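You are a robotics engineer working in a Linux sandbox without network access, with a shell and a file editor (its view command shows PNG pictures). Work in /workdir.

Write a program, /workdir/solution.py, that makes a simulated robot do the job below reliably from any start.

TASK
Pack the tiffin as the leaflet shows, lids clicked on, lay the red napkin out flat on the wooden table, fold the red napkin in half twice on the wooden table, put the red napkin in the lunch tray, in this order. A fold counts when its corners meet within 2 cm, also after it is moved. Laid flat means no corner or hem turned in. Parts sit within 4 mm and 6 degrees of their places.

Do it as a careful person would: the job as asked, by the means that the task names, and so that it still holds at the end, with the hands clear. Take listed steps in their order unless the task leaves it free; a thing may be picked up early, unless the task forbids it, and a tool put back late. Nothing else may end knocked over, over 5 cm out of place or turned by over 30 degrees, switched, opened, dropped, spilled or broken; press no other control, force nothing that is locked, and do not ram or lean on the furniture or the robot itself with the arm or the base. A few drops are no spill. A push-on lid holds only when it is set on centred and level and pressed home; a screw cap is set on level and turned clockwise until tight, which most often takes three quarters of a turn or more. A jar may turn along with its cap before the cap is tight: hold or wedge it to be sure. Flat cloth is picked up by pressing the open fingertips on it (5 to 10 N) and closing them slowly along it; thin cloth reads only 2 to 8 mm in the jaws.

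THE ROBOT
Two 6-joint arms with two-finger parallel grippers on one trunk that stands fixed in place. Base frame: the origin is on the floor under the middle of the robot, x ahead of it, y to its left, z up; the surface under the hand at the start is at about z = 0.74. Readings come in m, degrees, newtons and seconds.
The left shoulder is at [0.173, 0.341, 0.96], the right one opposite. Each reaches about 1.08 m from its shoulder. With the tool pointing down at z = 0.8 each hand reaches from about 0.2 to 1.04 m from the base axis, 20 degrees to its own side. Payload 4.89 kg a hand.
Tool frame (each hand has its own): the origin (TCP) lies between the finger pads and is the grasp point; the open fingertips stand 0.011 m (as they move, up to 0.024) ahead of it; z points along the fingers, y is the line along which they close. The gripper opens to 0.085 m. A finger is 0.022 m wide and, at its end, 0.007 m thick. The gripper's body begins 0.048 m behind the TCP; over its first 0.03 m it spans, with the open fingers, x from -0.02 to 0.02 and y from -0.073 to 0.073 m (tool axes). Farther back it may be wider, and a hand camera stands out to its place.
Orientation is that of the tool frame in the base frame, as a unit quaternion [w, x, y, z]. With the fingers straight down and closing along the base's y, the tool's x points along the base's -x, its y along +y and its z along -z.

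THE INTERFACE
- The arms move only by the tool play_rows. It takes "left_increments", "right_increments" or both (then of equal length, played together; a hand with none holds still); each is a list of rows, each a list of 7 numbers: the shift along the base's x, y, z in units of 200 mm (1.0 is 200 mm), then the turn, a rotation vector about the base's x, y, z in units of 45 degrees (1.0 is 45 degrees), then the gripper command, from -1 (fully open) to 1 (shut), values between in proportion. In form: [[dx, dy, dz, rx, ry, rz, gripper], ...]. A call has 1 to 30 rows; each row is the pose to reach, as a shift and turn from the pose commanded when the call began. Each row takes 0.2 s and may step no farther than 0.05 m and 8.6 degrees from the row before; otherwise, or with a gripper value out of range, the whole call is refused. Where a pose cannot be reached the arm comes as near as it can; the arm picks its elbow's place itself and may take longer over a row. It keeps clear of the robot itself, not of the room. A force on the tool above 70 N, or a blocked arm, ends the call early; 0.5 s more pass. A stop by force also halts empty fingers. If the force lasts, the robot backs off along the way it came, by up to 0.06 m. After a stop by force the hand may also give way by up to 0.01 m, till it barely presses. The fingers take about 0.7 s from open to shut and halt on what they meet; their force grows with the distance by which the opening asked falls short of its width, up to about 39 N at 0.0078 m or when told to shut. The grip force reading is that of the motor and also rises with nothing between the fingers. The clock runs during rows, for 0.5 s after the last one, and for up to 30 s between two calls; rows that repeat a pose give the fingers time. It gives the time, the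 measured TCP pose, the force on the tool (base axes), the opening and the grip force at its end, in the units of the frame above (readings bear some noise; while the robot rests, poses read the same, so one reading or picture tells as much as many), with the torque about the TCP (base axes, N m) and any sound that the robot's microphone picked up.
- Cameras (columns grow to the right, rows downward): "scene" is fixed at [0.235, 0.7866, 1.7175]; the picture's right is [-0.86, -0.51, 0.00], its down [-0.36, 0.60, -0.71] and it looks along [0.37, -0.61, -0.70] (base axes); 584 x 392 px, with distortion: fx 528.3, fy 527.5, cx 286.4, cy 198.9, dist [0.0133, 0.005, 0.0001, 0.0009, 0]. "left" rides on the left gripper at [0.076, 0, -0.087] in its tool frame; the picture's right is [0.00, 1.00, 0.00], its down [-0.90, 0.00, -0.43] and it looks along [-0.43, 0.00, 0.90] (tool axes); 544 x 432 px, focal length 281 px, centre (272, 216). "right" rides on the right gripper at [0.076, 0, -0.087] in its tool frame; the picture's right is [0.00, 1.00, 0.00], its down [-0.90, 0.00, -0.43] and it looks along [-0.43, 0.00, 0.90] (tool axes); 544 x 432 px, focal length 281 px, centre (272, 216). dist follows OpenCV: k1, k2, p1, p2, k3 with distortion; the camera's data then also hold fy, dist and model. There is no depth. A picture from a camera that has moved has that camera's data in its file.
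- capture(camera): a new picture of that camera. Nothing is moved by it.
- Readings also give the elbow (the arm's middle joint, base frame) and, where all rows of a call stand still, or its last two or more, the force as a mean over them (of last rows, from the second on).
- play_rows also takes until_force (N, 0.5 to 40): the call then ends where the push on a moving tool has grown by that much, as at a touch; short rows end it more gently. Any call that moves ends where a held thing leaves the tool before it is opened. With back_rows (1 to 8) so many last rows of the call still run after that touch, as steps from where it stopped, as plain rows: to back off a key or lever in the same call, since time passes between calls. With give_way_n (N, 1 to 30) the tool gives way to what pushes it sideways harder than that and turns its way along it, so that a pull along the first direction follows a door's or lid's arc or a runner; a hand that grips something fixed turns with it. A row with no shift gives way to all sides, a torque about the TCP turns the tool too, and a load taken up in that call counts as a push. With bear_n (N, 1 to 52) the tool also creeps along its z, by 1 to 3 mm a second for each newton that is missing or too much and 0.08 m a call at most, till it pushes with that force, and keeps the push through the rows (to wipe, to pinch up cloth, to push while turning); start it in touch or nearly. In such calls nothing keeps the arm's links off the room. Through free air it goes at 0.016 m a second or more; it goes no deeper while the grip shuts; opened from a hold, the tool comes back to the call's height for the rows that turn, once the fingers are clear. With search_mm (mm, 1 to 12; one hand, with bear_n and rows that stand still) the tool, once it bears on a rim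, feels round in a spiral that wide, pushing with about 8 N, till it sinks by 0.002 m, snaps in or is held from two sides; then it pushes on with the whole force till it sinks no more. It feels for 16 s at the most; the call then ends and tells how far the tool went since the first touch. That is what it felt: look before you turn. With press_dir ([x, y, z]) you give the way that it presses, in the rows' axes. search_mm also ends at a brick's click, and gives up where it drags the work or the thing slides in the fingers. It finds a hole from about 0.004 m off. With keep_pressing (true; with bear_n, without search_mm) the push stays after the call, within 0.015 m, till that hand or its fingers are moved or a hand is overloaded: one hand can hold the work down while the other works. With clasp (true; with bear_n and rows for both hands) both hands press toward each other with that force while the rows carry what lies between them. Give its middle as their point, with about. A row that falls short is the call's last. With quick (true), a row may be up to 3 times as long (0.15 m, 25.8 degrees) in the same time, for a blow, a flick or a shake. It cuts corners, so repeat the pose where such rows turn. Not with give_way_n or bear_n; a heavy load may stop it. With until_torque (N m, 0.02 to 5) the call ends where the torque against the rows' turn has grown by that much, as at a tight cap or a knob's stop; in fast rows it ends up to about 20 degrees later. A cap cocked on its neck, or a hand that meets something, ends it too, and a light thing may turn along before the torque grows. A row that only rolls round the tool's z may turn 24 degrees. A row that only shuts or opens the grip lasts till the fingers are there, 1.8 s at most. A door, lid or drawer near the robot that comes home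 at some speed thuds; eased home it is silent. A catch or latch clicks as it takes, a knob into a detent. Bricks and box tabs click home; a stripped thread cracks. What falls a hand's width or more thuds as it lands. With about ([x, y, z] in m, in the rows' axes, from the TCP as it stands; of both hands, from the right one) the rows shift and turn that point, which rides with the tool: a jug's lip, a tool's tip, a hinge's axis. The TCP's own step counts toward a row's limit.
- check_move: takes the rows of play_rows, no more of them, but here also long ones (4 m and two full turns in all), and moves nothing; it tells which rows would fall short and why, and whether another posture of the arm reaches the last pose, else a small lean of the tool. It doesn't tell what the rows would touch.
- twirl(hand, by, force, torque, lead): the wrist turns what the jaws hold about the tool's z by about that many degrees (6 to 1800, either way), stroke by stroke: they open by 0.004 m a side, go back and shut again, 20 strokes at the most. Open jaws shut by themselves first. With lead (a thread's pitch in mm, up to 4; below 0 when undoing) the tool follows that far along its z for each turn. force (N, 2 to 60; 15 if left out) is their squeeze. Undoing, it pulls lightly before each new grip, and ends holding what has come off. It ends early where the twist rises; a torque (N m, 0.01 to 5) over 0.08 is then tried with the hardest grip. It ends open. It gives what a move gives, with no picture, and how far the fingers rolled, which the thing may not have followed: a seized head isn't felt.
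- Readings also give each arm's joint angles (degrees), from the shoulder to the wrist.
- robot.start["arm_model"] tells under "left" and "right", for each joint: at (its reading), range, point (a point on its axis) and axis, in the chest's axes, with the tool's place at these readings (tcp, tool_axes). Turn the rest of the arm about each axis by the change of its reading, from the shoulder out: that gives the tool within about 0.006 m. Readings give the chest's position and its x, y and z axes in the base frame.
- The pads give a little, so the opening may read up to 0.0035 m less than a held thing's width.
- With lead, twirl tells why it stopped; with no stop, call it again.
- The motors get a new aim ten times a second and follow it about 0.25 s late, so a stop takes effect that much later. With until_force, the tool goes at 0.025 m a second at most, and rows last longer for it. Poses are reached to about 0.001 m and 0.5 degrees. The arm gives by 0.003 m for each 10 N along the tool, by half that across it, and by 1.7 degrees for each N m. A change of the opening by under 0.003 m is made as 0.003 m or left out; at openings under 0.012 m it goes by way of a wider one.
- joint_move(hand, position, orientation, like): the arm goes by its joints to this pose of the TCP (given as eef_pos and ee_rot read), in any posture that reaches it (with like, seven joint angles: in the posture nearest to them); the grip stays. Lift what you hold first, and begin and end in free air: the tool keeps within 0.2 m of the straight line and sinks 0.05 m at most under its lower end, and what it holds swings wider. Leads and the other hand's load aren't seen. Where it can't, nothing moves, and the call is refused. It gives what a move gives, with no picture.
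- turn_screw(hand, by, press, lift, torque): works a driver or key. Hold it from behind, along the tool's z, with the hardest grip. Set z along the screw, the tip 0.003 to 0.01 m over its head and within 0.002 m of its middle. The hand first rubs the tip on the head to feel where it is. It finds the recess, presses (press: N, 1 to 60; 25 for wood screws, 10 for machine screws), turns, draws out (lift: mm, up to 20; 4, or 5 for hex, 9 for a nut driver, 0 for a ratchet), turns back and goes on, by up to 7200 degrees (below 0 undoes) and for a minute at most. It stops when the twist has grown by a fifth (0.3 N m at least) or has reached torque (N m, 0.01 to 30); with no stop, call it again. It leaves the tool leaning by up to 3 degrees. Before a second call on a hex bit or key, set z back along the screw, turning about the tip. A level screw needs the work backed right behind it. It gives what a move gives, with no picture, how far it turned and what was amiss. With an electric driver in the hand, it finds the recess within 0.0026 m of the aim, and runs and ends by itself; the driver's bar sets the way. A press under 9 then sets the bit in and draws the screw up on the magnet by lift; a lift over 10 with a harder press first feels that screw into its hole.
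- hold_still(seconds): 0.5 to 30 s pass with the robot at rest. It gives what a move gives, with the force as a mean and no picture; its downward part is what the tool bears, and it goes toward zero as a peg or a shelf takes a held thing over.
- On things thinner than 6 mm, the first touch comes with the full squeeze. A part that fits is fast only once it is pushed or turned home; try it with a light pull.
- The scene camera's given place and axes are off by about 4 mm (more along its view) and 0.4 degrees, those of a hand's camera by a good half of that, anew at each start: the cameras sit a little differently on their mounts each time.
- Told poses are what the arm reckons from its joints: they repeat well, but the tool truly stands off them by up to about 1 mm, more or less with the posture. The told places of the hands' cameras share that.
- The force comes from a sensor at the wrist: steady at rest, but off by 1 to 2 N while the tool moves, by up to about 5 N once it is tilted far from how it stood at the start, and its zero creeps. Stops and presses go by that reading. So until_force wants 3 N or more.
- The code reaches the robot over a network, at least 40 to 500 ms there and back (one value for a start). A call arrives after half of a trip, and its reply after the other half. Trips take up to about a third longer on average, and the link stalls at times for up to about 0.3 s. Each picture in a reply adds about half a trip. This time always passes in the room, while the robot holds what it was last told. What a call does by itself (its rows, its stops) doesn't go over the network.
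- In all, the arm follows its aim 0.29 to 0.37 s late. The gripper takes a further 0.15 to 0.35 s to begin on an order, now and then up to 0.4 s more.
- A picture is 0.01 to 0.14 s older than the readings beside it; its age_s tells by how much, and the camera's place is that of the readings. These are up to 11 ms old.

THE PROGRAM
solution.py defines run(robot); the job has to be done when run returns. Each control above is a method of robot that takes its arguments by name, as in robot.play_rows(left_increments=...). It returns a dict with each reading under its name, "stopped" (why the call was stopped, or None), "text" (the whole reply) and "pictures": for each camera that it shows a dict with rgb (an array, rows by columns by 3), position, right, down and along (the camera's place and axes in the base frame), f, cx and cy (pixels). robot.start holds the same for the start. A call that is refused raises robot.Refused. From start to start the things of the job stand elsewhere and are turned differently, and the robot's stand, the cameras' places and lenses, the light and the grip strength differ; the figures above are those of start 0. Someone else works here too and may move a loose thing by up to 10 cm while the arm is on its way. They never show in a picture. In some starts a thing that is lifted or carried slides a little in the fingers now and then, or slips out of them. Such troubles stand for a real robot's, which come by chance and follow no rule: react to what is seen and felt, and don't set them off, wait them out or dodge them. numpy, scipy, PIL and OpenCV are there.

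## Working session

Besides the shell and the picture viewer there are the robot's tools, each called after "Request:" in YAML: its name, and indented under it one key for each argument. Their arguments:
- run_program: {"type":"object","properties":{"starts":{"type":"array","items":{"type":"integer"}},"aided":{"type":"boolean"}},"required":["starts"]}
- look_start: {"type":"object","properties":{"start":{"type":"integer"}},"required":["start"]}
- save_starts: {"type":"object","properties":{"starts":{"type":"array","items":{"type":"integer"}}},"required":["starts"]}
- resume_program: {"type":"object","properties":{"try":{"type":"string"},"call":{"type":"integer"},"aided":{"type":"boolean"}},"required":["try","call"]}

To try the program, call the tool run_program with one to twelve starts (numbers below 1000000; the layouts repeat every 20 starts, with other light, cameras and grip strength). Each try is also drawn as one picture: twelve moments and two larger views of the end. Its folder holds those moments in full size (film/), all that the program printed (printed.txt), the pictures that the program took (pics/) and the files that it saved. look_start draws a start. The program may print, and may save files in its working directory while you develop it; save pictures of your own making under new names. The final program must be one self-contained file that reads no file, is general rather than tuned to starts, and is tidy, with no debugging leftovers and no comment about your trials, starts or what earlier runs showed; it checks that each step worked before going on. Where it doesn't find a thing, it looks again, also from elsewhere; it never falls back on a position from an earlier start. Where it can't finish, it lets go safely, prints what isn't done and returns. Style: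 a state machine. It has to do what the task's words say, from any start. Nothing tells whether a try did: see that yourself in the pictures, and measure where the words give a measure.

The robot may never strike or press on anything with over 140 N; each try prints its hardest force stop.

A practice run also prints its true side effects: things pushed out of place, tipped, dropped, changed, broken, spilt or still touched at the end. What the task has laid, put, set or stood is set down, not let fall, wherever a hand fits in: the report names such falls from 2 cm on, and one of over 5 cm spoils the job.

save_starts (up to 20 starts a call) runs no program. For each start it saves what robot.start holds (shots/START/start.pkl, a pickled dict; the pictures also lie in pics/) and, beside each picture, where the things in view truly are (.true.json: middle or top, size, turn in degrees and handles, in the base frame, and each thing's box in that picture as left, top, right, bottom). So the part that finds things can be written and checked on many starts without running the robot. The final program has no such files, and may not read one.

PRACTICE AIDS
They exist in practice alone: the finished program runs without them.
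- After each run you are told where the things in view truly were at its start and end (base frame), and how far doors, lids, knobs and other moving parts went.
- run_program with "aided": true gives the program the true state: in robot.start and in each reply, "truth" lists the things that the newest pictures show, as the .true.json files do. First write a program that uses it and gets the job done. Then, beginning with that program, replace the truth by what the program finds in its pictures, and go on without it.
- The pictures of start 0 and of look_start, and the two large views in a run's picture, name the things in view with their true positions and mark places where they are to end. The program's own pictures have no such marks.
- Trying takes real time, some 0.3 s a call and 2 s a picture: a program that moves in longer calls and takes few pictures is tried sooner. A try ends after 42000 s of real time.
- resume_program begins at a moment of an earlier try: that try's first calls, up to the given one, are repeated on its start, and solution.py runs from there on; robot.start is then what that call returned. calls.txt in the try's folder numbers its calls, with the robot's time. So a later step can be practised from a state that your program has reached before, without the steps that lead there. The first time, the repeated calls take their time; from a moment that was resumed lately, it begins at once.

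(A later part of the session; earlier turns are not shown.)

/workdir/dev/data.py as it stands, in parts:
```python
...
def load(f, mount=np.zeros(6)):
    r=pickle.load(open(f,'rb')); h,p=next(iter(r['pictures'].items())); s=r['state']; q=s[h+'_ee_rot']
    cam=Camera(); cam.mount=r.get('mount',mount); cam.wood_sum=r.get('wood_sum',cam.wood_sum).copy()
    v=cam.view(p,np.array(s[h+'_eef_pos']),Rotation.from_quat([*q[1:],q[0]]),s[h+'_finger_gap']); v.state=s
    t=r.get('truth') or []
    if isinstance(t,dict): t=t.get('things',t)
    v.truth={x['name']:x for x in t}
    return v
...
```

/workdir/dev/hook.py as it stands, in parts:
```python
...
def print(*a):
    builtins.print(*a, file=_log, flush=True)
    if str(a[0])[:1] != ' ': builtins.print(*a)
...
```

```bash
cd /workdir && cat src/f_sheet.py src/g_cloth.py
```

```text
# ---------------------------------------------------------------- finding the napkin, the tray and the table's edge

SIDE = 0.35
CLOTH_TOP = TABLE + 0.003
TRAY_RIM = TABLE + 0.018
PLAN_STEP = 0.0012
AHEAD, LEFTWARD = toward(0), toward(90)


@dataclass
class Sheet:
    """The napkin as it is seen from above."""
    grid: np.ndarray
    colours: np.ndarray     # at the points of that grid
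    outline: np.ndarray
    corners: np.ndarray     # of the four straight sides that fit the outline: far left, far right, near right, near left

    @property
    def centre(self):
        return self.corners.mean(0)

    @property
    def share(self):
        """Its area as a share of the whole napkin's."""
        return cv2.contourArea(np.float32(self.outline[:, :2])) / SIDE ** 2

    @property
    def sides(self):
        """The lengths of its far, right, near and left side."""
        return np.linalg.norm(np.roll(self.corners, -1, 0) - self.corners, axis=-1)

    @property
    def skew(self):
        """By how much the diagonal from the far left is longer than the other."""
        return length(self.corners[0] - self.corners[2]) - length(self.corners[1] - self.corners[3])

    @property
    def dents(self):
        """By how much the outline falls short of each corner."""
        return np.array([max(0.0, -depth_inside(self.outline, corner)) for corner in self.corners])

    def tip(self, way):
        """The point of the outline that lies farthest one way."""
        return self.outline[np.argmax(self.outline @ way)]

    def pointing(self, tip):
        """The heading in which a tip of the outline points."""
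        distances = np.linalg.norm(self.outline - tip, axis=-1)
        return heading(tip - self.outline[(distances > 0.01) & (distances < 0.045)].mean(0))


def mosaic(views, grid):
    """The colours at a grid's points, each from the view that looks down on it most steeply."""
    colours = np.array([view.colours(grid, raw=True) for view in views])
    slants = np.array([np.linalg.norm(grid - view.origin, axis=-1) / (view.origin[2] - TABLE) for view in views])
    best = np.where(np.isnan(colours[..., 0]), np.inf, slants).argmin(0)
    return np.take_along_axis(colours, best[None, ..., None], 0)[0]


def red_checks(colours):
    r, g, b = np.moveaxis(colours, -1, 0)
    return ndimage.binary_opening((r - g > 0.33 * r) & (np.abs(g - b) < 0.4 * (r - g)) & (r > 50), np.ones((3, 3)))


def largest_patch(mask):
    labels, count = ndimage.label(mask)
    return labels == np.bincount(labels[mask]).argmax() if count else mask


def cloth_mask(colours):
    """Where a plan shows the napkin: its red checks, grown out to the border with the table."""
    r, g, b = np.moveaxis(colours, -1, 0)
    red = red_checks(colours)
    red &= largest_patch(ndimage.distance_transform_edt(~red) * PLAN_STEP < 0.025)
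    if red.sum() * PLAN_STEP ** 2 < 0.002:
        return None
    away = ndimage.distance_transform_edt(~red) * PLAN_STEP
    core = ndimage.distance_transform_edt(away < 0.02) * PLAN_STEP > 0.022
    kinds = np.select([core, (away > 0.04) | np.isnan(r)], [cv2.GC_FGD, cv2.GC_BGD], cv2.GC_PR_BGD).astype(np.uint8)
    tints = np.nan_to_num(np.stack([50 + 3 * (g - b), 100 + 0.4 * (r - g), 0.2 * g], -1)).clip(0, 255).astype(np.uint8)
    cv2.grabCut(tints, kinds, None, None, None, 4, cv2.GC_INIT_WITH_MASK)
    return largest_patch(ndimage.binary_opening(np.isin(kinds, (cv2.GC_FGD, cv2.GC_PR_FGD)), np.ones((3, 3))))


def fit_corners(outline):
    """The corners of four straight sides that fit an outline, clockwise from the far left."""
    corners = cv2.boxPoints(cv2.minAreaRect(np.float32(outline))).astype(float)
    corners = corners[np.argsort([(90 - heading(corner - corners.mean(0))) % 360 for corner in corners])]
    for reach in (0.05, 0.012):
        normals, offsets = [], []
        for start, end in zip(corners, np.roll(corners, -1, 0)):
            way = unit(end - start)
            along, across = (outline - (start + end) / 2) @ way, (outline - start) @ [-way[1], way[0]]
            near = outline[(np.abs(along) < 0.42 * length(end - start)) & (np.abs(across) < reach)]
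            line = cv2.fitLine(np.float32(np.vstack([near, start, end]) * 1000), cv2.DIST_L1, 0, 0.01, 0.001).ravel()
            normals.append([-line[1], line[0]])
            offsets.append(normals[-1] @ line[2:] / 1000)
        corners = np.array([np.linalg.lstsq([normals[side - 1], normals[side]], [offsets[side - 1], offsets[side]],
                                            rcond=None)[0] for side in range(4)], float)
    return corners


def find_sheet(views, around):
    """The napkin, if the views show it within 0.3 m of a point; else None."""
    grid = plan_grid(at(around, CLOTH_TOP), 0.3, PLAN_STEP)
    colours = mosaic(views, grid)
    mask = cloth_mask(colours)
    if mask is None:
        return None
    columns, rows = cv2.findContours(mask.astype(np.uint8), cv2.RETR_EXTERNAL, cv2.CHAIN_APPROX_NONE)[0][0][:, 0].T
    outline = grid[rows, columns]
    return Sheet(grid, colours, outline, np.array([at(corner, CLOTH_TOP) for corner in fit_corners(outline[:, :2])]))


def still_there(sheet, view, point):
    """Whether a close picture shows the napkin round a point as it was seen before."""
    slack, half = round(0.009 / PLAN_STEP), round(0.06 / PLAN_STEP)
    row, column = np.clip(np.round((point - sheet.grid[0, 0])[:2] / PLAN_STEP).astype(int),
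                          half + slack, len(sheet.grid) - half - slack)
    now = orange(view.colours(sheet.grid[row - half:row + half, column - half:column + half], raw=True))
    half += slack
    before = orange(sheet.colours[row - half:row + half, column - half:column + half])
    likeness = cv2.matchTemplate(np.nan_to_num(before), np.nan_to_num(now), cv2.TM_CCOEFF_NORMED,
                                 mask=np.float32(np.isfinite(now)))
    print('  likeness', round(float(np.nan_to_num(likeness).max()), 2), (np.array(np.unravel_index(np.nan_to_num(likeness).argmax(), likeness.shape)) - slack) * 1.2)  #DBG
    return np.nan_to_num(likeness).max() > 0.3


def find_tray(view):
    """The corners of as much of the tray as a view shows; None if it shows none."""
    grid = plan_grid(at(view.tcp, TRAY_RIM), 0.45, 0.002)
    r, g, b = np.moveaxis(view.colours(grid), -1, 0)
    corners = patch_corners(grid, (g > 1.35 * r) & (b > 1.35 * r) & (b < 1.5 * g) & (g > 30))
    return None if corners is None else np.array([at(corner, TRAY_RIM) for corner in corners])


def find_edge(view, y):
    """How far ahead the wooden top begins, as a view from above it shows; None if it does not."""
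    xs, ys = np.arange(0.1, 0.9, 0.001), y + np.arange(-0.16, 0.16, 0.004)
    r, g, b = np.moveaxis(view.colours(np.stack(np.meshgrid(xs, ys, TABLE, indexing='ij'), -1)[:, :, 0], raw=True), -1, 0)
    warmth = (g - b) / (g + 10)
    rise = np.percentile(np.nan_to_num(warmth[8:] - warmth[:-8]), 35, axis=1)
    rise = ndimage.gaussian_filter1d(rise, 2)
    return float(xs[4 + rise.argmax()]) if rise.max() > 0.05 else None


# ---------------------------------------------------------------- handling cloth

CLEAR = 0.91    # the TCP's height for moves across the table
AJAR = 0.014    # an opening at which the fingers press on cloth without catching it


def tips_at(point, yaw, gap, lean=0.0, roll=0.0, height=0.0):
    """The pose with the fingertips round a point, at a height over the table.

    The wrist leans to the camera's side, and rolls toward the finger on the tool's +y side.
    """
    rot = turn(toward(yaw), -roll) * turn(toward(yaw - 90), lean) * down(yaw)
    lowest = TABLE + 0.001 + 0.011 * np.sin(np.radians(abs(lean)))
    return Pose(at(point, lowest + height) - rot.apply([0, 0, tip_length(gap)]), rot, gap)


def shifted(poses, shift):
    return {hand: pose.shifted(shift) for hand, pose in poses.items()}


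class ClothHands:
    """Presses, drags, pinches and releases cloth with one hand or both."""

    def __init__(self, rig):
        self.rig = rig

    def hover(self, poses, sheet):
        """Goes to just above the poses and makes sure that the napkin still lies as it was seen."""
        self.rig.travel(shifted(poses, 0.03 * UP), CLEAR)
        hand = min(poses)
        if not still_there(sheet, self.rig.look(hand), poses[hand].pos):
            raise Trouble('the napkin is no longer where it was')

    def bear_on(self, poses, force):
        """Lowers the fingertips until they are felt to bear on the cloth."""
        rig = self.rig
        rig.move(shifted(poses, 0.006 * UP), step=0.01)
        idle = {hand: rig.force(hand)[2] for hand in poses}
        for _ in range(4):
            heights = {hand: rig.pos(hand)[2] for hand in poses}
            rig.press(poses, force, rows=6)
            if all(rig.force(hand)[2] > 0.65 * force + 0.35 * idle[hand] or rig.pos(hand)[2] > heights[hand] - 0.0003 for hand in poses):
                return
        raise Trouble('the fingertips find nothing to bear on')

    def rub(self, goals, force, **pace):
        """Moves the hands or their fingers while they keep bearing on the cloth."""
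        for _ in range(4):
            if not self.rig.play(goals, bear_n=force, press_dir=[0, 0, -1], **pace):
                return
        raise Trouble('the fingertips cannot move along the table')

    def slide(self, shifts, force, angle=0.0):
        """Slides and turns the cloth under the fingertips."""
        aims = self.rig.aims
        self.rub({hand: Pose(aims[hand].pos + at(shift, 0), turn(UP, angle) * aims[hand].rot, aims[hand].gap)
                  for hand, shift in shifts.items()}, force, step=0.008, rows=1 + int(abs(angle) / 4))

    def pinch(self, inward, force):
        """Closes the fingers along the cloth. Each hand goes its inward way meanwhile, so that one finger stays put."""
        aims = self.rig.aims
        for gap, rows in ((AJAR, 11), (0.0, 1)):
            self.rub({hand: aims[hand].shifted(way * (aims[hand].gap - max(gap, 0.005)) / 2).opened(gap)
                      for hand, way in inward.items()}, force, rows=rows, hold=2)

    def unpinch(self, inward, force, gap):
        """Opens the fingers along the cloth, which draws the pinched pleat flat."""
        aims = self.rig.aims
        for gap, rows in ((AJAR, 1), (gap, 7)):
            self.rub({hand: aims[hand].shifted(way * (aims[hand].gap - gap) / 2).opened(gap)
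                      for hand, way in inward.items()}, force, rows=rows, hold=2)
        self.rig.play({hand: aims[hand].shifted(0.06 * UP) for hand in inward}, step=0.015)

    def carry(self, poses, step=0.015):
        """Moves the hands that hold the cloth, and makes sure that they still do."""
        self.rig.move(poses, step, within=0.012)
        if not all(0.0008 < self.rig.gap(hand) < AJAR for hand in poses):
            raise Trouble('the napkin is not in the fingers')

    def release(self, hands, gap, away=0.06 * UP):
        self.rig.grip(hands, gap)
        self.rig.play({hand: self.rig.aims[hand].shifted(away) for hand in hands}, step=0.015)
```

```bash
cd /workdir && cat src/h_napkin.py src/z_run.py dev/hook.py dev/x.py dev/f.sh dev/build.sh
```

```text
# ---------------------------------------------------------------- laying out, folding and moving the napkin

OUTWARD = {LEFT: 1, RIGHT: -1}
TRAY_LOOKOUTS = [(0.58, -0.38), (0.72, -0.42), (0.45, -0.55), (0.45, -0.2), (0.7, -0.15), (0.62, -0.7)]
NAPKIN_LOOKOUTS = [(0.0, 0.0), (0.0, -0.2), (0.0, 0.2), (0.12, 0.0), (-0.15, 0.0)]


class Napkin:
    """Works on the napkin in the free lane between the tray and the tiffin's board."""

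    def __init__(self, rig, tiffin):
        self.rig, self.tiffin, self.hands = rig, tiffin, ClothHands(rig)
        self.tray = None    # its corners
        self.edge = None    # x of the table's near edge
        self.lane = None    # y of the lane's middle
        self.sheet = None   # the napkin as it was last seen

    # -- looking

    def spot(self, ahead, left=0.0):
        """A point of the table, from where the lane's middle meets the near edge."""
        return np.array([self.edge + ahead, self.lane + left, CLOTH_TOP])

    def lookout(self, hand, point, lean=0.0):
        """A pose high over a point, or as near to it as the arm reaches."""
        reach = point[:2] - ARM_BASES[hand]
        wrist = at(ARM_BASES[hand] + unit(reach) * min(length(reach), 0.79), 1.25)
        rot = turn(LEFTWARD, -lean) * down()
        return Pose(wrist + rot.apply(0.24 * UP), rot, OPEN)

    def look_over(self, hand, point, lean=0.0):
        self.rig.travel({hand: self.lookout(hand, np.asarray(point), lean)}, CLEAR, within=0.1)
        return self.rig.look(hand)

    def locate_tray(self):
        last = [] if self.tray is None else [self.tray.mean(0)]
        for point in last + TRAY_LOOKOUTS:
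            for _ in range(3):
                corners = find_tray(self.look_over(RIGHT, point))
                if corners is None or depth_inside(corners, corners.mean(0)) < 0.03:
                    break
                seen_from, point = point, corners.mean(0)
                if length(point[:2] - seen_from[:2]) < 0.025 and depth_inside(corners, point) > 0.1:
                    self.tray = corners
                    return
        raise Trouble('the lunch tray is not to be seen')

    def survey(self):
        """Finds the tray, the lane and the table's edge."""
        self.locate_tray()
        self.lane = (self.tray[:, 1].max() + self.tiffin.board[:, 1].min()) / 2 - 0.012
        for back in (0.08, 0.16, 0.0):
            self.edge = find_edge(self.look_over(LEFT, [self.tray[:, 0].mean() - back, self.lane], -10), self.lane)
            print('  tray', self.tray * 1000, 'lane', self.lane, 'edge', self.edge)  #DBG
            if self.edge:
                return
        raise Trouble('the edge of the table is not to be seen')

    def look(self):
        """Sees how the napkin lies, with the right hand out of the way."""
        for shift in NAPKIN_LOOKOUTS:
            point = self.spot(0.19 + shift[0], shift[1])
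            self.rig.travel({LEFT: self.lookout(LEFT, point, -10), RIGHT: self.lookout(RIGHT, self.spot(0.1, -0.4 + shift[1]))},
                            CLEAR, within=0.1)
            self.sheet = find_sheet([self.rig.look(LEFT), self.look_over(LEFT, point, 10)], point)
            if self.sheet and np.abs(self.sheet.outline - point).max() < 0.29:
                seen(self)  #DBG
                return self.sheet
        raise Trouble('the napkin is not to be seen')

    # -- laying it out

    def far_corners(self):
        return {hand: self.sheet.tip(0.6 * AHEAD + side * LEFTWARD) for hand, side in OUTWARD.items()}

    def spread(self):
        """Drags the two far corners apart."""
        corners = self.far_corners()
        poses = {hand: tips_at(corners[hand] - 0.002 * AHEAD - 0.021 * side * LEFTWARD, 0, 0.0, 15, 14 * side)
                 for hand, side in OUTWARD.items()}
        self.hands.hover(poses, self.sheet)
        self.hands.bear_on(poses, 6)
        self.hands.slide({hand: self.spot(0.38, 0.17 * side) - corners[hand] for hand, side in OUTWARD.items()}, 6)
        self.hands.release(poses, AJAR)

    def shake_out(self):
        """Lets the napkin hang by its far corners in front of the table, and draws it back on over the edge."""
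        def holding(ahead, height, lean=12):
            return {hand: tips_at(self.spot(ahead, 0.131 * side), 0, 0.0, lean, height=height) for hand, side in OUTWARD.items()}

        poses, inward = {}, {}
        for hand, corner in self.far_corners().items():
            yaw = np.clip(self.sheet.pointing(corner) - 45 * OUTWARD[hand], -30, 30)
            inward[hand] = toward(yaw - 90 * OUTWARD[hand])
            poses[hand] = tips_at(corner + 0.025 * inward[hand] - 0.01 * toward(yaw), yaw, 0.034, 12)
        self.hands.hover(poses, self.sheet)
        self.hands.bear_on(poses, 6)
        peek(self, 'press', poses)  #DBG
        self.hands.pinch(inward, 6)
        peek(self, 'pinch', poses)  #DBG
        self.hands.carry(holding(0.34, 0.04))
        for way in ((0.1, 0.38), (-0.04, 0.38, 5), (-0.04, 0.08, 5), (0.22, 0.08), (0.35, 0.03)):
            self.hands.carry(holding(*way), 0.023)
        self.hands.bear_on(holding(0.365, 0.0), 5)
        peek(self, 'down', poses)  #DBG
        self.hands.unpinch({hand: -side * LEFTWARD for hand, side in OUTWARD.items()}, 5, 0.042)
        peek(self, 'released', poses)  #DBG

    def square_up(self):
        """Draws the ends of the shorter diagonal apart."""
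        far_left, far_right, near_right, near_left = self.sheet.corners
        ends = min({LEFT: far_left, RIGHT: near_right}, {LEFT: near_left, RIGHT: far_right}, key=lambda ends: length(ends[LEFT] - ends[RIGHT]))
        way = unit(ends[LEFT] - ends[RIGHT])
        poses = {hand: tips_at(ends[hand] - 0.035 * side * way + 0.01 * AHEAD, 0, AJAR, 10) for hand, side in OUTWARD.items()}
        self.hands.hover(poses, self.sheet)
        self.hands.bear_on(poses, 5)
        self.hands.slide({hand: side * way * (0.006 + 0.3 * abs(self.sheet.skew)) for hand, side in OUTWARD.items()}, 5)
        peek(self, 'pulled', [])  #DBG
        self.hands.release(poses, AJAR)

    # -- folding it

    def fold_once(self):
        """Lifts the napkin by its middle line, so that the halves hang together, and lays them down to the right."""
        far_left, far_right, near_right, near_left = self.sheet.corners
        near, far = (near_left + near_right) / 2, (far_left + far_right) / 2
        along, yaw = unit(far - near), heading(far - near)
        poses = {LEFT: tips_at(near + 0.018 * along, yaw, 0.042, 10), RIGHT: tips_at(far - 0.01 * along, yaw, 0.042, 15)}
        span = length(far - near) - 0.028

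        def holding(aside, height, roll):
            return {LEFT: tips_at(self.spot(0.035, aside), 0, 0.0, 10, -roll, height),
                    RIGHT: tips_at(self.spot(0.035 + span, aside), 0, 0.0, 18, -roll, height)}

        self.hands.hover(poses, self.sheet)
        self.hands.bear_on(poses, 10)
        self.hands.pinch(dict.fromkeys(poses, 0 * UP), 10)
        self.hands.carry(holding(0.0, 0.19, 20))
        peek(self, 'up1', [])  #DBG
        for way in ((0.155, 0.175, 35), (0.135, 0.155, 35), (0.06, 0.135, 35), (-0.07, 0.012, 35)):
            self.hands.carry(holding(*way))
        peek(self, 'down1', [])  #DBG
        self.hands.release(poses, AJAR, -0.04 * LEFTWARD + 0.015 * UP)
        self.rig.move({hand: pose.opened(AJAR) for hand, pose in holding(-0.11, 0.09, 10).items()}, within=0.03)

    def fold_twice(self):
        """Lifts the halved napkin by its middle line, and lays it down."""
        far_left, far_right, near_right, near_left = self.sheet.corners
        ends = {LEFT: (far_left + near_left) / 2, RIGHT: (far_right + near_right) / 2}
        across = unit(ends[LEFT] - ends[RIGHT])
        inset, lean = {LEFT: K['in2'], RIGHT: 0.018}, {LEFT: 20, RIGHT: 12}
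        poses = {hand: tips_at(ends[hand] - side * inset[hand] * across + K.get('off', 0) * AHEAD, heading(-side * across), K['gap2'], lean[hand]) for hand, side in OUTWARD.items()}
        half, left = length(ends[LEFT] - ends[RIGHT]) / 2, self.sheet.centre[1] - self.lane

        def holding(ahead, height, roll=0):
            return {hand: tips_at(self.spot(ahead, left + side * (half - inset[hand])), -90 * side, 0.0, lean[hand], side * roll, height) for hand, side in OUTWARD.items()}

        self.hands.hover(poses, self.sheet)
        self.hands.bear_on(poses, K['f2'])
        self.hands.pinch(dict.fromkeys(poses, 0 * UP), K['f2'])
        peek(self, 'pinch2', [LEFT])  #DBG
        self.hands.carry(holding(self.sheet.centre[0] - self.edge, 0.19))
        peek(self, 'up2', [])  #DBG
        for way in ((-0.03, 0.19, 10), (-0.03, 0.11, 15), (0.07, 0.08, 25), (0.2, K['h2'], 32)):
            self.hands.carry(holding(*way))
        peek(self, 'down2', [LEFT])  #DBG
        self.hands.release(poses, 0.02, 0.03 * AHEAD + 0.012 * UP)
        self.rig.move({hand: pose.opened(AJAR) for hand, pose in holding(0.25, 0.08).items()}, within=0.03)

    # -- putting it in the tray

    def tray_yaw(self):
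        return (heading(self.tray[1] - self.tray[0]) + 45) % 90 - 45

    def turn_to_tray(self):
        """Slides the folded napkin round, so that its last crease faces the tray."""
        far_left, far_right = self.sheet.corners[:2]
        angle = self.tray_yaw() - heading(far_left - far_right)
        poses = {RIGHT: tips_at(self.sheet.centre, 45, 0.08)}
        self.rig.travel({LEFT: self.lookout(LEFT, self.spot(0.1, 0.35))}, CLEAR, within=0.1)
        self.hands.hover(poses, self.sheet)
        self.hands.bear_on(poses, 6)
        self.hands.slide({RIGHT: self.tray.mean(0) + 0.29 * toward(self.tray_yaw() + 90) - self.sheet.centre}, 6)
        self.hands.slide({RIGHT: 0 * UP}, 6, angle)
        self.hands.release(poses, 0.08)

    def put_in_tray(self):
        """Draws the folded napkin by its last crease over the tray's rim."""
        far_right, near_right = self.sheet.corners[1:3]
        spine, yaw = (far_right + near_right) / 2, heading(far_right - near_right)
        inward = toward(yaw + 90)
        cross = K['cross']
        poses = {RIGHT: tips_at(spine + K['in3'] * inward, yaw + cross, K['gap3'], K['lean3'], 0 if cross else K.get('roll3', 0))}
        self.rig.travel({LEFT: self.lookout(LEFT, self.spot(0.1, 0.35))}, CLEAR, within=0.1)
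        self.hands.hover(poses, self.sheet)
        self.hands.bear_on(poses, K['f3'])
        self.hands.pinch({RIGHT: 0 * UP if cross else inward}, K['f3'])
        peek(self, 'pinch3', [RIGHT])  #DBG
        start = spine + 0.02 * inward
        end = self.tray.mean(0) - (0.078 if cross else 0.062) * toward(self.tray_yaw() + 90)

        def holding(share, height):
            return {RIGHT: tips_at(start + share * (end - start), self.tray_yaw() + cross, 0.0, K['lean3'], 0, height)}

        for way in ((0.03, 0.035), (0.5, 0.035), (0.88, 0.035), (1.0, 0.012)):
            self.hands.carry(holding(*way), 0.01)
            peek(self, 'way3', [RIGHT])  #DBG
        if cross:
            self.hands.bear_on(holding(1.0, 0.006), 8)
            self.hands.unpinch({RIGHT: 0 * UP}, 8, K['gap3'])
        else:
            self.hands.release(poses, 0.035)
        self.look_over(RIGHT, self.tray.mean(0))
        peek(self, 'end', [])  #DBG


# ---------------------------------------------------------------- the state machine

class State(enum.Enum):
    SURVEY = 'find the parts'
    CALIBRATE = 'check the camera'
    STAND_TIN = 'stand the bottom tin level'
    PUT_PART = 'pack the tiffin'
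    CLICK_LID = 'click the lids on'
    DONE = 'done'


class Job:
    """One method for each state; it does that step, checks it and names the next state."""
    PACKING_ORDER = (TUB, TUB_LID, RING, CUTLET_TIN, LID)

    def __init__(self, robot):
        self.rig = Rig(robot)
        self.tiffin = Tiffin(self.rig)
        self.failures = collections.Counter()

    def part(self):
        return self.PACKING_ORDER[len(self.tiffin.packed)]

    def part_done(self):
        self.tiffin.packed.append(self.part())
        return State.DONE if LID in self.tiffin.packed else State.PUT_PART

    def survey(self):
        self.rig.move({RIGHT: Pose(np.array([0.5, -0.35, 1.05]), down(), OPEN)})
        self.tiffin.survey()
        return State.CALIBRATE

    def calibrate(self):
        self.tiffin.calibrate()
        return State.STAND_TIN

    def stand_tin(self):
        return State.PUT_PART if self.tiffin.stand_tin() else State.STAND_TIN

    def put_part(self):
        if not self.tiffin.put(self.part(), self.failures[self.part()]):
            return State.PUT_PART
        return State.CLICK_LID if self.part() in (TUB_LID, LID) else self.part_done()

    def click_lid(self):
        if self.tiffin.click(self.part()):
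            return self.part_done()
        self.tiffin.place(self.part(), self.failures[self.part()])
        return State.PUT_PART

    def let_go(self):
        if self.tiffin.held:
            self.tiffin.set_down()
        self.rig.play({LEFT: self.rig.here(LEFT).shifted(0.05 * UP)}, step=0.01)


def run(robot):
    job, state, visits = Job(robot), State.SURVEY, collections.Counter()
    while state is not State.DONE:
        step = state, len(job.tiffin.packed)
        visits[step] += 1
        if visits[step] > 12:
            return print('Not done:', state.value)
        print(' STATE', state.name, len(job.tiffin.packed), job.rig.readings['time_s'])  #DBG
        try:
            state = getattr(job, state.name.lower())()
        except (Trouble, robot.Refused) as trouble:
            print(f'{state.value}: {trouble}')
            job.let_go()
            job.failures[job.part()] += 1
            if state in (State.PUT_PART, State.CLICK_LID): state = State.STAND_TIN
    print('DONE', job.rig.readings['time_s'])




# ---- development hooks
import pickle, builtins
np.set_printoptions(precision=1, suppress=True, linewidth=200)
_log = open('log.txt', 'w'); _n = [0]; _truth = {}
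def print(*a):
    builtins.print(*a, file=_log, flush=True)
    if str(a[0])[:1] != ' ': builtins.print(*a)
def _tr(r):
    t = r.get('truth') or []
    if isinstance(t, dict): t = t.get('things', t)
    _truth.update({x['name']: x for x in t})
def keep(rig, hand, reply):
    _n[0] += 1; _tr(reply); c = rig.cameras[hand]
    pickle.dump(dict(reply, mount=c.mount, wood_sum=c.wood_sum, state={k: v for k, v in rig.readings.items() if k not in ('pictures', 'arm_model')}), open(f'cap_{_n[0]:03d}.pkl', 'wb'))
    print(f'  pic {_n[0]} {hand}')
def played(rig, goals, options):
    l = rig.readings; _tr(l)
    for h in goals:
        print(f"      t={l['time_s']} {h[0]} p={l[h+'_eef_pos']} e={(rig.pos(h)-goals[h].pos)*1000} F={l[h+'_contact_force']} g={l[h+'_finger_gap']}/{l[h+'_finger_force']}", {k: v for k, v in options.items() if k != 'press_dir'} or '', l.get('heard', ''), (l['stopped'] or '')[10:85], 'REACH' if 'out of reach' in l['text'] else '')
_N = {'bottom tin': ('bottom tiffin tin', .023), 'mayo tub': ('mini mayo tub', .014), 'tub lid': ('white tub lid', .0052), 'cooling ring': ('cooling ring', .0085), 'cutlet tin': ('cutlet tin', .025), 'tiffin lid': ('tiffin lid', -.009)}
def report(rig, tag, part, disc, share):
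    n, h = _N[part.name]; t = _truth.get(n)
    print(f'  {tag} {part.name} {disc.centre*1000} tilt {disc.tilt:.1f} share {share:.2f}', f"ERR {(disc.centre-h*disc.axis-t['centre'])*1000} truetilt {t['tilt']}" if t else '')
K = {}
def _corners(n):
    t = _truth.get('red napkin')
    if not t or 'own_corners' not in t: return ''
    c = np.array(t['own_corners']); o = ((c - at(n.spot(0), TABLE)) * 1000).round().astype(int)
    d = np.linalg.norm(c[:, None] - c[None], axis=-1) * 1000
    return ' '.join(f'{x},{y},{z}' for x, y, z in o) + f" top {round(t['top_z']*1000-740)} open {t['lies_open']}" + (f' SPREAD {d.max():.0f}' if d.max() < 100 else f' PAIRS {d[0,1]:.0f} {d[2,3]:.0f}' if d[0, 1] < 80 else f' DIAG {d[0,2]-d[1,3]:.0f}')
def seen(n):
    s = n.sheet; o = ((s.corners - n.spot(0)) * 1000).round().astype(int)
    print(' SEEN', ' '.join(f'{x},{y}' for x, y, z in o), f'share {s.share:.3f} skew {s.skew*1000:.0f} sides', (s.sides * 1000).round(), 'dents', (s.dents * 1000).round(), '| TRUE', _corners(n), 'pic', _n[0], 'call', _calls[0])
    im = np.nan_to_num(s.colours).clip(0, 255).astype(np.uint8)[:, :, ::-1].copy()
    px = lambda p: np.round((np.array(p) - s.grid[0, 0])[:, 1::-1] / PLAN_STEP).astype(np.int32)
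    cv2.polylines(im, [px(s.outline)], True, (0, 160, 0)); cv2.polylines(im, [px(s.corners)], True, (255, 0, 0))
    for p in px(_truth.get('red napkin', {}).get('own_corners', np.zeros((0, 3)))): cv2.circle(im, tuple(map(int, p)), 2, (0, 0, 0), -1)
    cv2.imwrite(f'sheet_{_n[0]:03d}.png', im[::-1, ::-1])
def peek(n, tag, hands):
    if not K.get('peek'): return
    for h in hands: n.rig.look(h)
    if not hands: _tr(n.rig.robot.capture(camera='scene'))
    print(' PEEK', tag, _corners(n), 'gaps', n.rig.gap(LEFT), n.rig.gap(RIGHT), 'pic', _n[0], 'call', _calls[0])
_calls = [0]
def counted(robot):
    for name in ('play_rows', 'capture'):
        def wrap(f):
            def g(**k): _calls[0] += 1; return f(**k)
            return g
        setattr(robot, name, wrap(getattr(robot, name)))
def which(robot): return {np.float64(0.235): 0, np.float64(-0.1028): 1, np.float64(0.0339): 2, np.float64(0.2115): 3, np.float64(0.0981): 4, np.float64(0.5448): 5, np.float64(0.0393): 6, np.float64(0.1422): 7, np.float64(-0.0284): 8, np.float64(0.2096): 9, np.float64(0.1327): 10, np.float64(0.093): 11, np.float64(0.3796): 12, np.float64(0.2513): 13, np.float64(-0.0524): 14, np.float64(0.1878): 15, np.float64(0.2148): 16, np.float64(0.4197): 17, np.float64(0.4542): 18, np.float64(0.367): 19}.get(round(robot.start['pictures']['scene']['position'][0], 4))
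def run(robot):
    counted(robot); _tr(robot.start); K['peek'] = 1; i = which(robot)
    K.update(in2=0.013, gap2=0.043, f2=22, h2=0.012)
    v = [dict(cross=0, in3=0.018, gap3=0.05, lean3=0, f3=20), dict(cross=90, in3=0.015, gap3=0.044, lean3=20, f3=22), dict(cross=0, in3=0.016, gap3=0.046, lean3=15, f3=28), dict(cross=90, in3=0.015, gap3=0.044, lean3=10, f3=12)][i % 4]
    v.update([{}, dict(off=0.004), dict(off=-0.004), dict(in2=0.010), dict(in2=0.017), {}][i % 6])
    K.update(v); print(' K', v)
    job = Job(robot); job.survey(); job.calibrate()
    print(' MOUNT', job.rig.cameras[LEFT].mount.round(5).tolist())
    n = Napkin(job.rig, job.tiffin); n.survey()
    try:
        for step in (n.spread, n.shake_out, n.square_up, n.fold_once, n.fold_twice, n.turn_to_tray, n.put_in_tray):
            n.look()
            if step != n.square_up or abs(n.sheet.skew) > 0.004: step()
    except Trouble as e: print(step.__name__, e)
#!/bin/bash
# f.sh "from-regex" [run]: compact log from the first line that matches
cd /workdir; n=$(ls runs | tail -1 | cut -d_ -f1); for d in $(ls -dv runs/${2:-$n}_*); do echo "== ${d#*_} $(grep -m1 '^ K' $d/log.txt)"; sed -n "/$1/,\$p" $d/log.txt | grep -E "${3:-SEEN|PEEK|^[^ ]}" | sed -e 's/.*| TRUE/ SEEN/' -e 's/ PEEK//' -e 's/ open [0-9.]*//' -e 's/ call / c/' -e 's/ pic / p/' -e 's/gaps //'; done
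#!/bin/bash
# build.sh [run file]: development build;  build.sh final: clean build
cd /workdir
if [ "$1" = final ]; then cat src/*.py | grep -v '#DBG' > solution.py; else cat src/*.py dev/hook.py $1 > solution.py; fi
python3 -m py_compile solution.py && wc -l solution.py; date
```

```bash
cd /workdir && dev/f.sh "down1" 050 | cut -c1-190
```

```text
== start0  K {'cross': 0, 'in3': 0.018, 'gap3': 0.05, 'lean3': 0, 'f3': 20}
 down1 369,92,1 367,93,1 9,82,1 14,90,10 top 26 PAIRS 2 13 0.0026 0.0019 p28 c94
 SEEN 369,92,1 367,93,1 9,82,1 14,90,9 top 17 PAIRS 2 12 p30 c102
 pinch2 356,89,2 356,89,1 27,82,1 34,89,9 top 19 PAIRS 1 13 0.0061 0.0064 p32 c110
 up2 204,87,19 204,88,17 198,85,15 176,92,24 top 198 SPREAD 29 0.0029 0.0029 p32 c112
 down2 42,91,1 40,90,1 38,87,2 44,94,10 top 27 SPREAD 12 0.0029 0.0026 p33 c117
 SEEN 42,91,1 40,90,1 38,88,2 44,94,10 top 18 SPREAD 12 p35 c125
 SEEN 239,62,1 238,64,1 235,66,2 243,60,10 top 18 SPREAD 13 p38 c140
 pinch3 238,56,1 236,58,1 234,60,2 241,53,11 top 30 SPREAD 13 0.0851 0.0029 p40 c149
 way3 240,39,1 238,41,1 236,38,2 239,24,11 top 52 SPREAD 20 0.0851 0.0029 p41 c151
 way3 244,-95,1 242,-93,1 240,-99,2 244,-113,9 top 63 SPREAD 22 0.0851 0.0029 p42 c153
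 way3 243,-200,5 240,-200,6 240,-208,7 244,-223,15 top 63 SPREAD 25 0.0851 0.0029 p43 c155
 way3 243,-222,5 240,-223,6 240,-235,7 244,-250,14 top 40 SPREAD 29 0.0851 0.0032 p44 c157
 end 243,-222,5 240,-223,6 240,-234,7 245,-248,14 top 34 SPREAD 28 0.0851 0.0851 p45 c163
== start1  K {'cross': 90, 'in3': 0.015, 'gap3': 0.044, 'lean3': 20, 'f3': 22, 'off': 0.004}
 down1 369,92,2 367,93,1 8,87,1 13,88,10 top 26 PAIRS 2 10 0.002 0.0015 p28 c94
 SEEN 369,92,2 366,93,1 8,87,1 13,89,9 top 14 PAIRS 3 10 p30 c102
 pinch2 348,98,1 351,96,1 29,91,1 35,92,9 top 20 PAIRS 4 10 0.0048 0.0048 p32 c110
 up2 187,101,30 193,48,1 150,16,1 158,94,27 top 197 SPREAD 97 0.0015 0.0041 p32 c112
 down2 48,100,1 -9,-38,0 -13,-23,0 38,87,9 top 37 DIAG 3 0.0015 0.0041 p33 c117
 SEEN 48,100,1 -9,-38,0 -13,-23,0 38,87,8 top 37 DIAG 4 p35 c125
 SEEN 284,48,1 145,104,1 161,109,1 271,57,9 top 38 DIAG 3 p38 c140
 pinch3 285,42,1 142,100,1 156,105,1 275,38,8 top 41 DIAG -3 0.0852 0.0024 p40 c149
 way3 285,35,1 143,99,1 158,104,1 276,30,6 top 44 DIAG -5 0.0852 0.0024 p41 c151
 way3 303,-123,1 176,-35,1 191,-33,1 295,-137,6 top 54 DIAG -13 0.0852 0.0024 p42 c153
 way3 303,-239,5 178,-151,1 193,-151,1 295,-254,11 top 54 DIAG -15 0.0852 0.0024 p43 c155
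 way3 304,-271,5 188,-173,19 202,-174,22 296,-287,11 top 47 DIAG -15 0.0852 0.0024 p44 c157
 end 304,-273,5 186,-175,20 201,-176,23 297,-288,11 top 39 DIAG -16 0.0852 0.0852 p45 c168
== start2  K {'cross': 0, 'in3': 0.016, 'gap3': 0.046, 'lean3': 15, 'f3': 28, 'off': -0.004}
 down1 372,89,2 370,91,1 11,79,1 15,87,9 top 28 PAIRS 3 12 0.002 0.0024 p28 c94
 SEEN 372,88,1 369,90,1 11,79,1 16,87,9 top 14 PAIRS 4 12 p30 c102
 pinch2 355,85,1 354,86,1 29,79,1 35,83,9 top 20 PAIRS 1 11 0.0028 0.0068 p32 c110
 up2 198,86,18 197,87,17 182,80,17 171,80,26 top 198 SPREAD 29 0.0028 0.002 p32 c112
 down2 43,90,1 41,89,1 39,82,2 46,85,11 top 27 SPREAD 12 0.0028 0.002 p33 c117
 SEEN 43,90,1 41,89,1 39,82,2 46,85,11 top 25 SPREAD 12 p35 c125
 SEEN 274,67,1 273,68,1 266,70,2 269,63,11 top 25 SPREAD 12 p38 c140
 pinch3 270,64,1 268,66,1 261,68,2 265,62,11 top 35 SPREAD 12 0.0852 0.0036 p40 c149
 way3 263,44,1 261,45,1 254,43,2 257,31,11 top 62 SPREAD 18 0.0852 0.0024 p41 c152
 way3 257,-81,1 255,-82,2 249,-86,3 252,-99,11 top 62 SPREAD 21 0.0852 0.0024 p42 c154
 way3 254,-193,24 252,-195,23 248,-200,19 252,-210,18 top 61 SPREAD 18 0.0852 0.0024 p43 c156
 way3 253,-210,5 251,-215,6 247,-223,7 251,-235,15 top 41 SPREAD 27 0.0852 0.0024 p44 c158
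 end 253,-210,5 251,-215,6 247,-223,7 251,-235,15 top 34 SPREAD 27 0.0852 0.0852 p45 c164
== start3  K {'cross': 90, 'in3': 0.015, 'gap3': 0.044, 'lean3': 10, 'f3': 12, 'in2': 0.01}
 down1 374,90,1 374,88,1 15,86,1 17,89,8 top 25 PAIRS 2 8 0.002 0.002 p28 c94
 SEEN 374,90,1 374,88,1 16,87,1 17,89,8 top 18 PAIRS 2 7 p30 c102
 pinch2 357,91,1 358,89,1 33,86,1 36,88,8 top 22 PAIRS 2 8 0.0043 0.0027 p32 c110
 up2 211,90,20 210,81,14 208,85,15 167,92,30 top 199 SPREAD 47 0.002 0.0027 p32 c112
 down2 41,91,1 32,80,1 33,85,1 46,93,9 top 30 SPREAD 21 0.002 0.0023 p33 c117
 SEEN 41,91,1 32,80,1 33,85,1 46,93,9 top 24 SPREAD 21 p35 c125
 SEEN 274,64,1 262,73,1 267,72,2 276,59,9 top 24 SPREAD 21 p38 c140
 pinch3 275,56,1 264,66,1 268,65,1 277,48,10 top 25 SPREAD 24 0.085 0.002 p40 c149
 way3 276,48,1 266,58,1 270,57,1 277,37,8 top 50 SPREAD 25 0.085 0.002 p41 c151
 way3 275,-89,1 264,-79,1 269,-80,1 275,-105,8 top 55 SPREAD 29 0.085 0.002 p42 c153
 way3 275,-202,5 265,-195,21 270,-196,20 276,-220,13 top 55 SPREAD 28 0.085 0.002 p43 c155
 way3 276,-232,5 266,-221,5 271,-222,5 277,-250,13 top 34 SPREAD 32 0.085 0.002 p44 c157
 end 276,-234,5 268,-222,5 273,-224,5 279,-250,12 top 29 SPREAD 31 0.085 0.0846 p45 c166
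== start4  K {'cross': 0, 'in3': 0.018, 'gap3': 0.05, 'lean3': 0, 'f3': 20, 'in2': 0.017}
== start5  K {'cross': 90, 'in3': 0.015, 'gap3': 0.044, 'lean3': 20, 'f3': 22}
 down1 369,93,1 368,94,1 9,86,1 13,88,10 top 27 PAIRS 1 10 0.0019 0.0019 p31 c100
 SEEN 369,93,1 368,94,1 9,86,1 13,87,10 top 17 PAIRS 1 10 p33 c108
 pinch2 350,94,2 351,94,1 32,90,1 34,88,10 top 21 PAIRS 1 9 0.0048 0.0061 p35 c116
 up2 199,88,29 198,19,1 154,25,1 170,88,34 top 209 SPREAD 82 0.0019 0.0029 p35 c119
 down2 36,82,1 -2,-42,1 -5,-31,0 41,84,9 top 57 DIAG -13 0.0019 0.0029 p36 c124
 SEEN 36,82,1 -2,-42,1 -5,-31,0 41,84,9 top 58 DIAG -13 p38 c132
 SEEN 273,62,1 148,97,1 159,100,1 276,56,8 top 53 DIAG -14 p41 c147
 pinch3 275,56,1 148,94,1 159,97,1 277,49,9 top 53 DIAG -14 0.0851 0.0064 p43 c156
 way3 278,40,1 158,91,1 170,92,1 279,31,10 top 54 DIAG -15 0.0851 0.0032 p44 c159
 way3 304,-119,1 204,-38,1 215,-41,1 303,-127,7 top 56 DIAG -15 0.0851 0.0032 p45 c161
 way3 306,-232,5 211,-157,1 222,-160,4 305,-243,10 top 56 DIAG -17 0.0851 0.0032 p46 c163
 way3 307,-262,5 217,-185,29 227,-189,27 307,-276,14 top 37 DIAG -18 0.0851 0.0035 p47 c165
 end 307,-264,5 218,-186,29 228,-190,28 307,-276,11 top 37 DIAG -17 0.0851 0.0851 p48 c174
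== start6  K {'cross': 0, 'in3': 0.016, 'gap3': 0.046, 'lean3': 15, 'f3': 28}
 down1 371,94,1 365,88,1 7,77,1 15,88,9 top 26 PAIRS 8 16 0.0019 0.0019 p28 c96
 SEEN 371,94,1 365,88,1 7,77,1 15,88,9 top 20 PAIRS 8 16 p30 c104
 pinch2 358,80,1 355,77,1 12,52,1 32,77,7 top 26 PAIRS 4 33 0.0047 0.0065 p32 c113
 up2 203,83,18 238,26,1 139,-29,1 175,66,19 top 198 PAIRS 69 103 0.0019 0.0025 p32 c115
 down2 37,85,1 -9,-1,-1 -18,-56,-2 39,73,8 top 27 DIAG 63 0.0019 0.0025 p33 c120
 SEEN 38,86,1 -9,-1,-1 -19,-56,-2 40,73,8 top 25 DIAG 64 p35 c128
 SEEN 293,50,1 208,95,1 154,105,1 282,45,8 top 20 DIAG 60 p38 c143
 pinch3 295,45,1 210,91,1 155,102,1 282,40,8 top 34 DIAG 63 0.0853 0.0043 p40 c152
 way3 298,23,1 215,75,1 160,88,1 277,16,6 top 64 DIAG 67 0.0853 0.0031 p41 c155
 way3 293,-105,1 215,-50,1 161,-34,1 262,-105,6 top 65 DIAG 77 0.0853 0.0031 p42 c157
 way3 289,-209,5 214,-162,1 160,-143,1 261,-211,12 top 63 DIAG 76 0.0853 0.0031 p43 c159
 way3 283,-233,5 213,-185,25 161,-165,25 252,-237,11 top 45 DIAG 75 0.0853 0.0031 p44 c161
 end 284,-233,5 213,-185,25 161,-165,26 253,-236,11 top 38 DIAG 76 0.0853 0.0849 p45 c167
== start7  K {'cross': 90, 'in3': 0.015, 'gap3': 0.044, 'lean3': 10, 'f3': 12, 'off': 0.004}
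 down1 370,93,1 366,93,1 7,81,1 13,89,8 top 26 PAIRS 4 12 0.0021 0.0021 p28 c94
 SEEN 370,93,1 366,93,1 7,82,1 13,89,8 top 16 PAIRS 4 12 p30 c102
 pinch2 345,100,1 349,95,1 24,83,1 36,90,8 top 21 PAIRS 6 16 0.0039 0.0081 p32 c110
 up2 197,82,18 260,3,1 127,-13,1 184,81,23 top 198 DIAG 8 0.0021 0.0021 p32 c112
 down2 42,81,1 -21,-52,-20 -30,-88,-30 50,96,7 top 29 DIAG 20 0.0021 0.0021 p33 c117
 SEEN 42,81,1 -20,-52,-20 -28,-88,-33 50,96,7 top 27 DIAG 20 p35 c125
 SEEN 272,36,1 139,106,1 100,121,1 289,27,6 top 28 DIAG 22 p38 c140
 pinch3 274,30,1 135,100,1 91,108,1 291,19,6 top 27 DIAG 23 0.0852 0.0024 p40 c149
 way3 275,22,1 137,96,1 94,106,1 290,8,7 top 50 DIAG 23 0.0852 0.0024 p41 c151
 way3 289,-132,1 174,-24,1 134,-4,1 299,-151,6 top 55 DIAG 23 0.0852 0.0024 p42 c153
 way3 276,-234,5 181,-129,1 131,-111,1 291,-260,9 top 55 DIAG 19 0.0852 0.0024 p43 c155
 way3 269,-261,5 186,-160,1 138,-138,1 289,-291,9 top 39 DIAG 13 0.0852 0.0024 p44 c157
 end 267,-265,5 187,-163,1 139,-140,1 292,-295,7 top 37 DIAG 10 0.0852 0.0852 p45 c166
== start8  K {'cross': 0, 'in3': 0.018, 'gap3': 0.05, 'lean3': 0, 'f3': 20, 'off': -0.004}
 down1 373,90,3 371,87,1 18,92,1 19,90,10 top 26 PAIRS 4 9 0.002 0.0016 p28 c94
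 SEEN 373,90,2 371,87,1 18,92,1 19,90,10 top 12 PAIRS 4 9 p30 c102
 pinch2 357,89,3 355,87,1 36,92,1 40,91,9 top 22 PAIRS 3 9 0.0052 0.0024 p32 c110
 up2 204,88,18 201,87,17 191,84,14 176,84,26 top 199 SPREAD 29 0.0024 0.0024 p32 c112
 down2 44,95,1 43,92,2 42,88,2 50,89,13 top 28 SPREAD 15 0.0024 0.0024 p33 c117
 SEEN 44,95,1 42,92,2 41,88,2 50,89,12 top 13 SPREAD 14 p35 c125
 SEEN 273,64,1 269,65,2 265,66,2 267,58,12 top 13 SPREAD 14 p38 c140
 pinch3 271,61,1 267,63,2 262,64,2 263,55,13 top 29 SPREAD 16 0.0848 0.0048 p40 c149
 way3 272,41,1 269,42,2 264,41,3 263,27,13 top 53 SPREAD 21 0.0848 0.0024 p41 c151
 way3 275,-95,1 271,-94,2 267,-98,3 266,-112,11 top 63 SPREAD 22 0.0848 0.0024 p42 c153
 way3 274,-200,5 270,-201,7 267,-208,10 267,-223,17 top 64 SPREAD 27 0.0848 0.0024 p43 c155
 way3 274,-229,5 270,-230,6 267,-238,10 267,-252,17 top 41 SPREAD 27 0.0848 0.0024 p44 c157
 end 274,-229,5 270,-230,6 267,-237,10 267,-251,17 top 37 SPREAD 26 0.0848 0.0853 p45 c163
== start9  K {'cross': 90, 'in3': 0.015, 'gap3': 0.044, 'lean3': 20, 'f3': 22, 'in2': 0.01}
 down1 374,88,1 374,87,1 16,87,1 17,87,9 top 27 PAIRS 1 8 0.002 0.002 p28 c96
 SEEN 374,88,2 373,87,1 16,87,1 17,87,9 top 10 PAIRS 2 8 p30 c104
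 pinch2 361,85,2 360,85,1 37,88,1 40,87,9 top 18 PAIRS 1 9 0.0033 0.0073 p32 c112
 up2 200,90,19 199,90,20 178,89,20 165,87,29 top 199 SPREAD 37 0.0033 0.0026 p32 c114
 down2 38,85,1 38,84,2 38,85,2 43,86,10 top 27 SPREAD 10 0.0033 0.0026 p33 c119
 SEEN 38,85,1 38,84,2 38,85,2 43,86,10 top 11 SPREAD 10 p35 c127
 SEEN 277,69,1 276,69,2 277,68,2 278,63,10 top 12 SPREAD 11 p38 c142
 pinch3 276,61,1 275,61,2 276,61,3 278,51,11 top 25 SPREAD 14 0.0851 0.0069 p40 c151
 way3 277,56,1 276,57,2 277,56,2 279,41,10 top 47 SPREAD 18 0.0851 0.0017 p41 c153
 way3 267,-72,1 265,-72,1 266,-72,2 267,-94,9 top 57 SPREAD 23 0.0851 0.0017 p42 c155
 way3 266,-191,24 265,-191,26 266,-192,27 268,-211,15 top 57 SPREAD 23 0.0851 0.0017 p43 c157
 way3 265,-214,5 264,-213,6 266,-213,6 267,-240,14 top 37 SPREAD 28 0.0851 0.0017 p44 c159
 end 266,-214,5 266,-213,6 267,-213,7 266,-240,14 top 31 SPREAD 28 0.0851 0.0851 p45 c168
== start10  K {'cross': 0, 'in3': 0.016, 'gap3': 0.046, 'lean3': 15, 'f3': 28, 'in2': 0.017}
 down1 379,92,1 367,95,1 9,78,1 23,108,5 top 26 PAIRS 12 33 0.002 0.002 p28 c95
 SEEN 379,92,1 367,95,1 9,78,1 23,108,5 top 15 PAIRS 12 33 p30 c103
 pinch2 367,80,1 361,77,1 19,67,1 52,108,5 top 26 PAIRS 7 53 0.002 0.0072 p32 c111
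 up2 191,74,3 220,24,1 151,1,1 174,111,44 top 200 PAIRS 58 120 0.002 0.0032 p32 c113
 down2 24,77,1 -6,-6,0 -5,-4,1 63,110,5 top 31 DIAG -49 0.002 0.0032 p33 c118
 SEEN 24,77,1 -6,-6,0 -4,-4,1 63,110,5 top 29 DIAG -49 p35 c126
 SEEN 265,77,1 182,103,1 184,102,1 299,42,4 top 28 DIAG -47 p38 c141
 pinch3 268,72,1 183,98,1 186,97,1 299,36,5 top 38 DIAG -46 0.0852 0.0032 p40 c150
 way3 271,40,1 188,70,1 191,69,1 295,-3,6 top 61 DIAG -45 0.0852 0.0028 p41 c153
 way3 272,-89,1 192,-55,1 194,-56,1 294,-135,4 top 65 DIAG -45 0.0852 0.0028 p42 c155
 way3 268,-195,5 186,-163,24 188,-165,27 289,-243,10 top 62 DIAG -43 0.0852 0.0028 p43 c157
 way3 265,-217,5 187,-189,22 189,-189,23 286,-266,11 top 43 DIAG -43 0.0852 0.0028 p44 c159
 end 265,-217,5 187,-189,23 189,-189,23 287,-266,10 top 34 DIAG -44 0.0852 0.0852 p45 c165
== start11  K {'cross': 90, 'in3': 0.015, 'gap3': 0.044, 'lean3': 10, 'f3': 12}
 down1 371,93,1 365,85,1 9,80,1 16,88,9 top 25 PAIRS 10 13 0.0021 0.0016 p27 c92
 SEEN 371,93,1 365,85,1 9,81,1 16,88,9 top 19 PAIRS 10 13 p29 c100
 pinch2 354,93,1 350,88,1 26,82,1 38,88,9 top 22 PAIRS 6 16 0.0053 0.0028 p31 c108
 up2 190,89,17 209,43,1 151,30,1 162,87,25 top 196 SPREAD 73 0.0021 0.0028 p31 c110
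 down2 42,93,1 -7,-29,0 -10,-12,0 44,88,8 top 40 DIAG -11 0.0021 0.0028 p32 c115
 SEEN 42,93,1 -8,-29,0 -10,-12,0 44,88,8 top 41 DIAG -11 p34 c123
 SEEN 284,59,1 169,106,1 184,107,1 279,56,8 top 34 DIAG -10 p37 c138
 pinch3 287,54,1 167,104,1 181,106,1 281,51,8 top 32 DIAG -8 0.0851 0.0064 p39 c148
 way3 287,43,1 169,100,1 183,103,1 281,40,8 top 47 DIAG -7 0.0851 0.0028 p40 c150
 way3 311,-119,1 214,-32,1 228,-34,1 305,-129,6 top 53 DIAG -14 0.0851 0.0028 p41 c152
 way3 305,-223,5 219,-145,1 229,-146,1 303,-241,10 top 54 DIAG -20 0.0851 0.0028 p42 c154
 way3 306,-258,5 223,-175,28 233,-177,27 305,-281,11 top 35 DIAG -24 0.0851 0.0028 p43 c156
 end 307,-260,5 223,-176,29 233,-178,28 305,-282,11 top 39 DIAG -22 0.0851 0.0851 p44 c166
```

```bash
cd /workdir && python3 - <<'E'
import json,glob
f=sorted(glob.glob('shots/0/pics/*scene*.true.json'))[0]
t=json.load(open(f))
t=t.get('things',t) if isinstance(t,dict) else t
for x in t:
    if 'napkin' in x['name'] or 'tray' in x['name']: print(x)
E
sed -n 1,40p runs/050_start0/printed.txt; ls runs/050_start0 | head -80
```

```text
{'name': 'red napkin', 'centre': [0.734, 0.007, 0.754], 'corners': [[0.573, 0.087, 0.742], [0.569, -0.078, 0.741], [0.894, -0.089, 0.744], [0.901, 0.091, 0.741]], 'top_z': 0.791, 'own_corners': [[0.901, 0.091, 0.741], [0.894, -0.089, 0.744], [0.569, -0.078, 0.741], [0.573, 0.087, 0.742]], 'lies_open': 0.4, 'box': [209, 177, 355, 269]}
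{'name': 'lunch tray', 'top': [0.665, -0.324, 0.744], 'size': [0.237, 0.262], 'yaw': -89.0}
{'name': 'lunch tray', 'centre': [0.665, -0.324, 0.749], 'size': [0.245, 0.27, 0.018], 'yaw': -89.0, 'tilt': 0, 'foot_top_z': [0.74, 0.758], 'box': [303, 119, 422, 197]}
calls.txt
cap_001.pkl
cap_002.pkl
cap_003.pkl
cap_004.pkl
cap_005.pkl
cap_006.pkl
cap_007.pkl
cap_008.pkl
cap_009.pkl
cap_010.pkl
cap_011.pkl
cap_012.pkl
cap_013.pkl
cap_014.pkl
cap_015.pkl
cap_016.pkl
cap_017.pkl
cap_018.pkl
cap_019.pkl
cap_020.pkl
cap_021.pkl
cap_022.pkl
cap_023.pkl
cap_024.pkl
cap_025.pkl
cap_026.pkl
cap_027.pkl
cap_028.pkl
cap_029.pkl
cap_030.pkl
cap_031.pkl
cap_032.pkl
cap_033.pkl
cap_034.pkl
cap_035.pkl
cap_036.pkl
cap_037.pkl
cap_038.pkl
cap_039.pkl
cap_040.pkl
cap_041.pkl
cap_042.pkl
cap_043.pkl
cap_044.pkl
cap_045.pkl
film
film.png
log.txt
pics
printed.txt
sheet_010.png
sheet_013.png
sheet_024.png
sheet_027.png
sheet_030.png
sheet_035.png
sheet_038.png
solution.py
```

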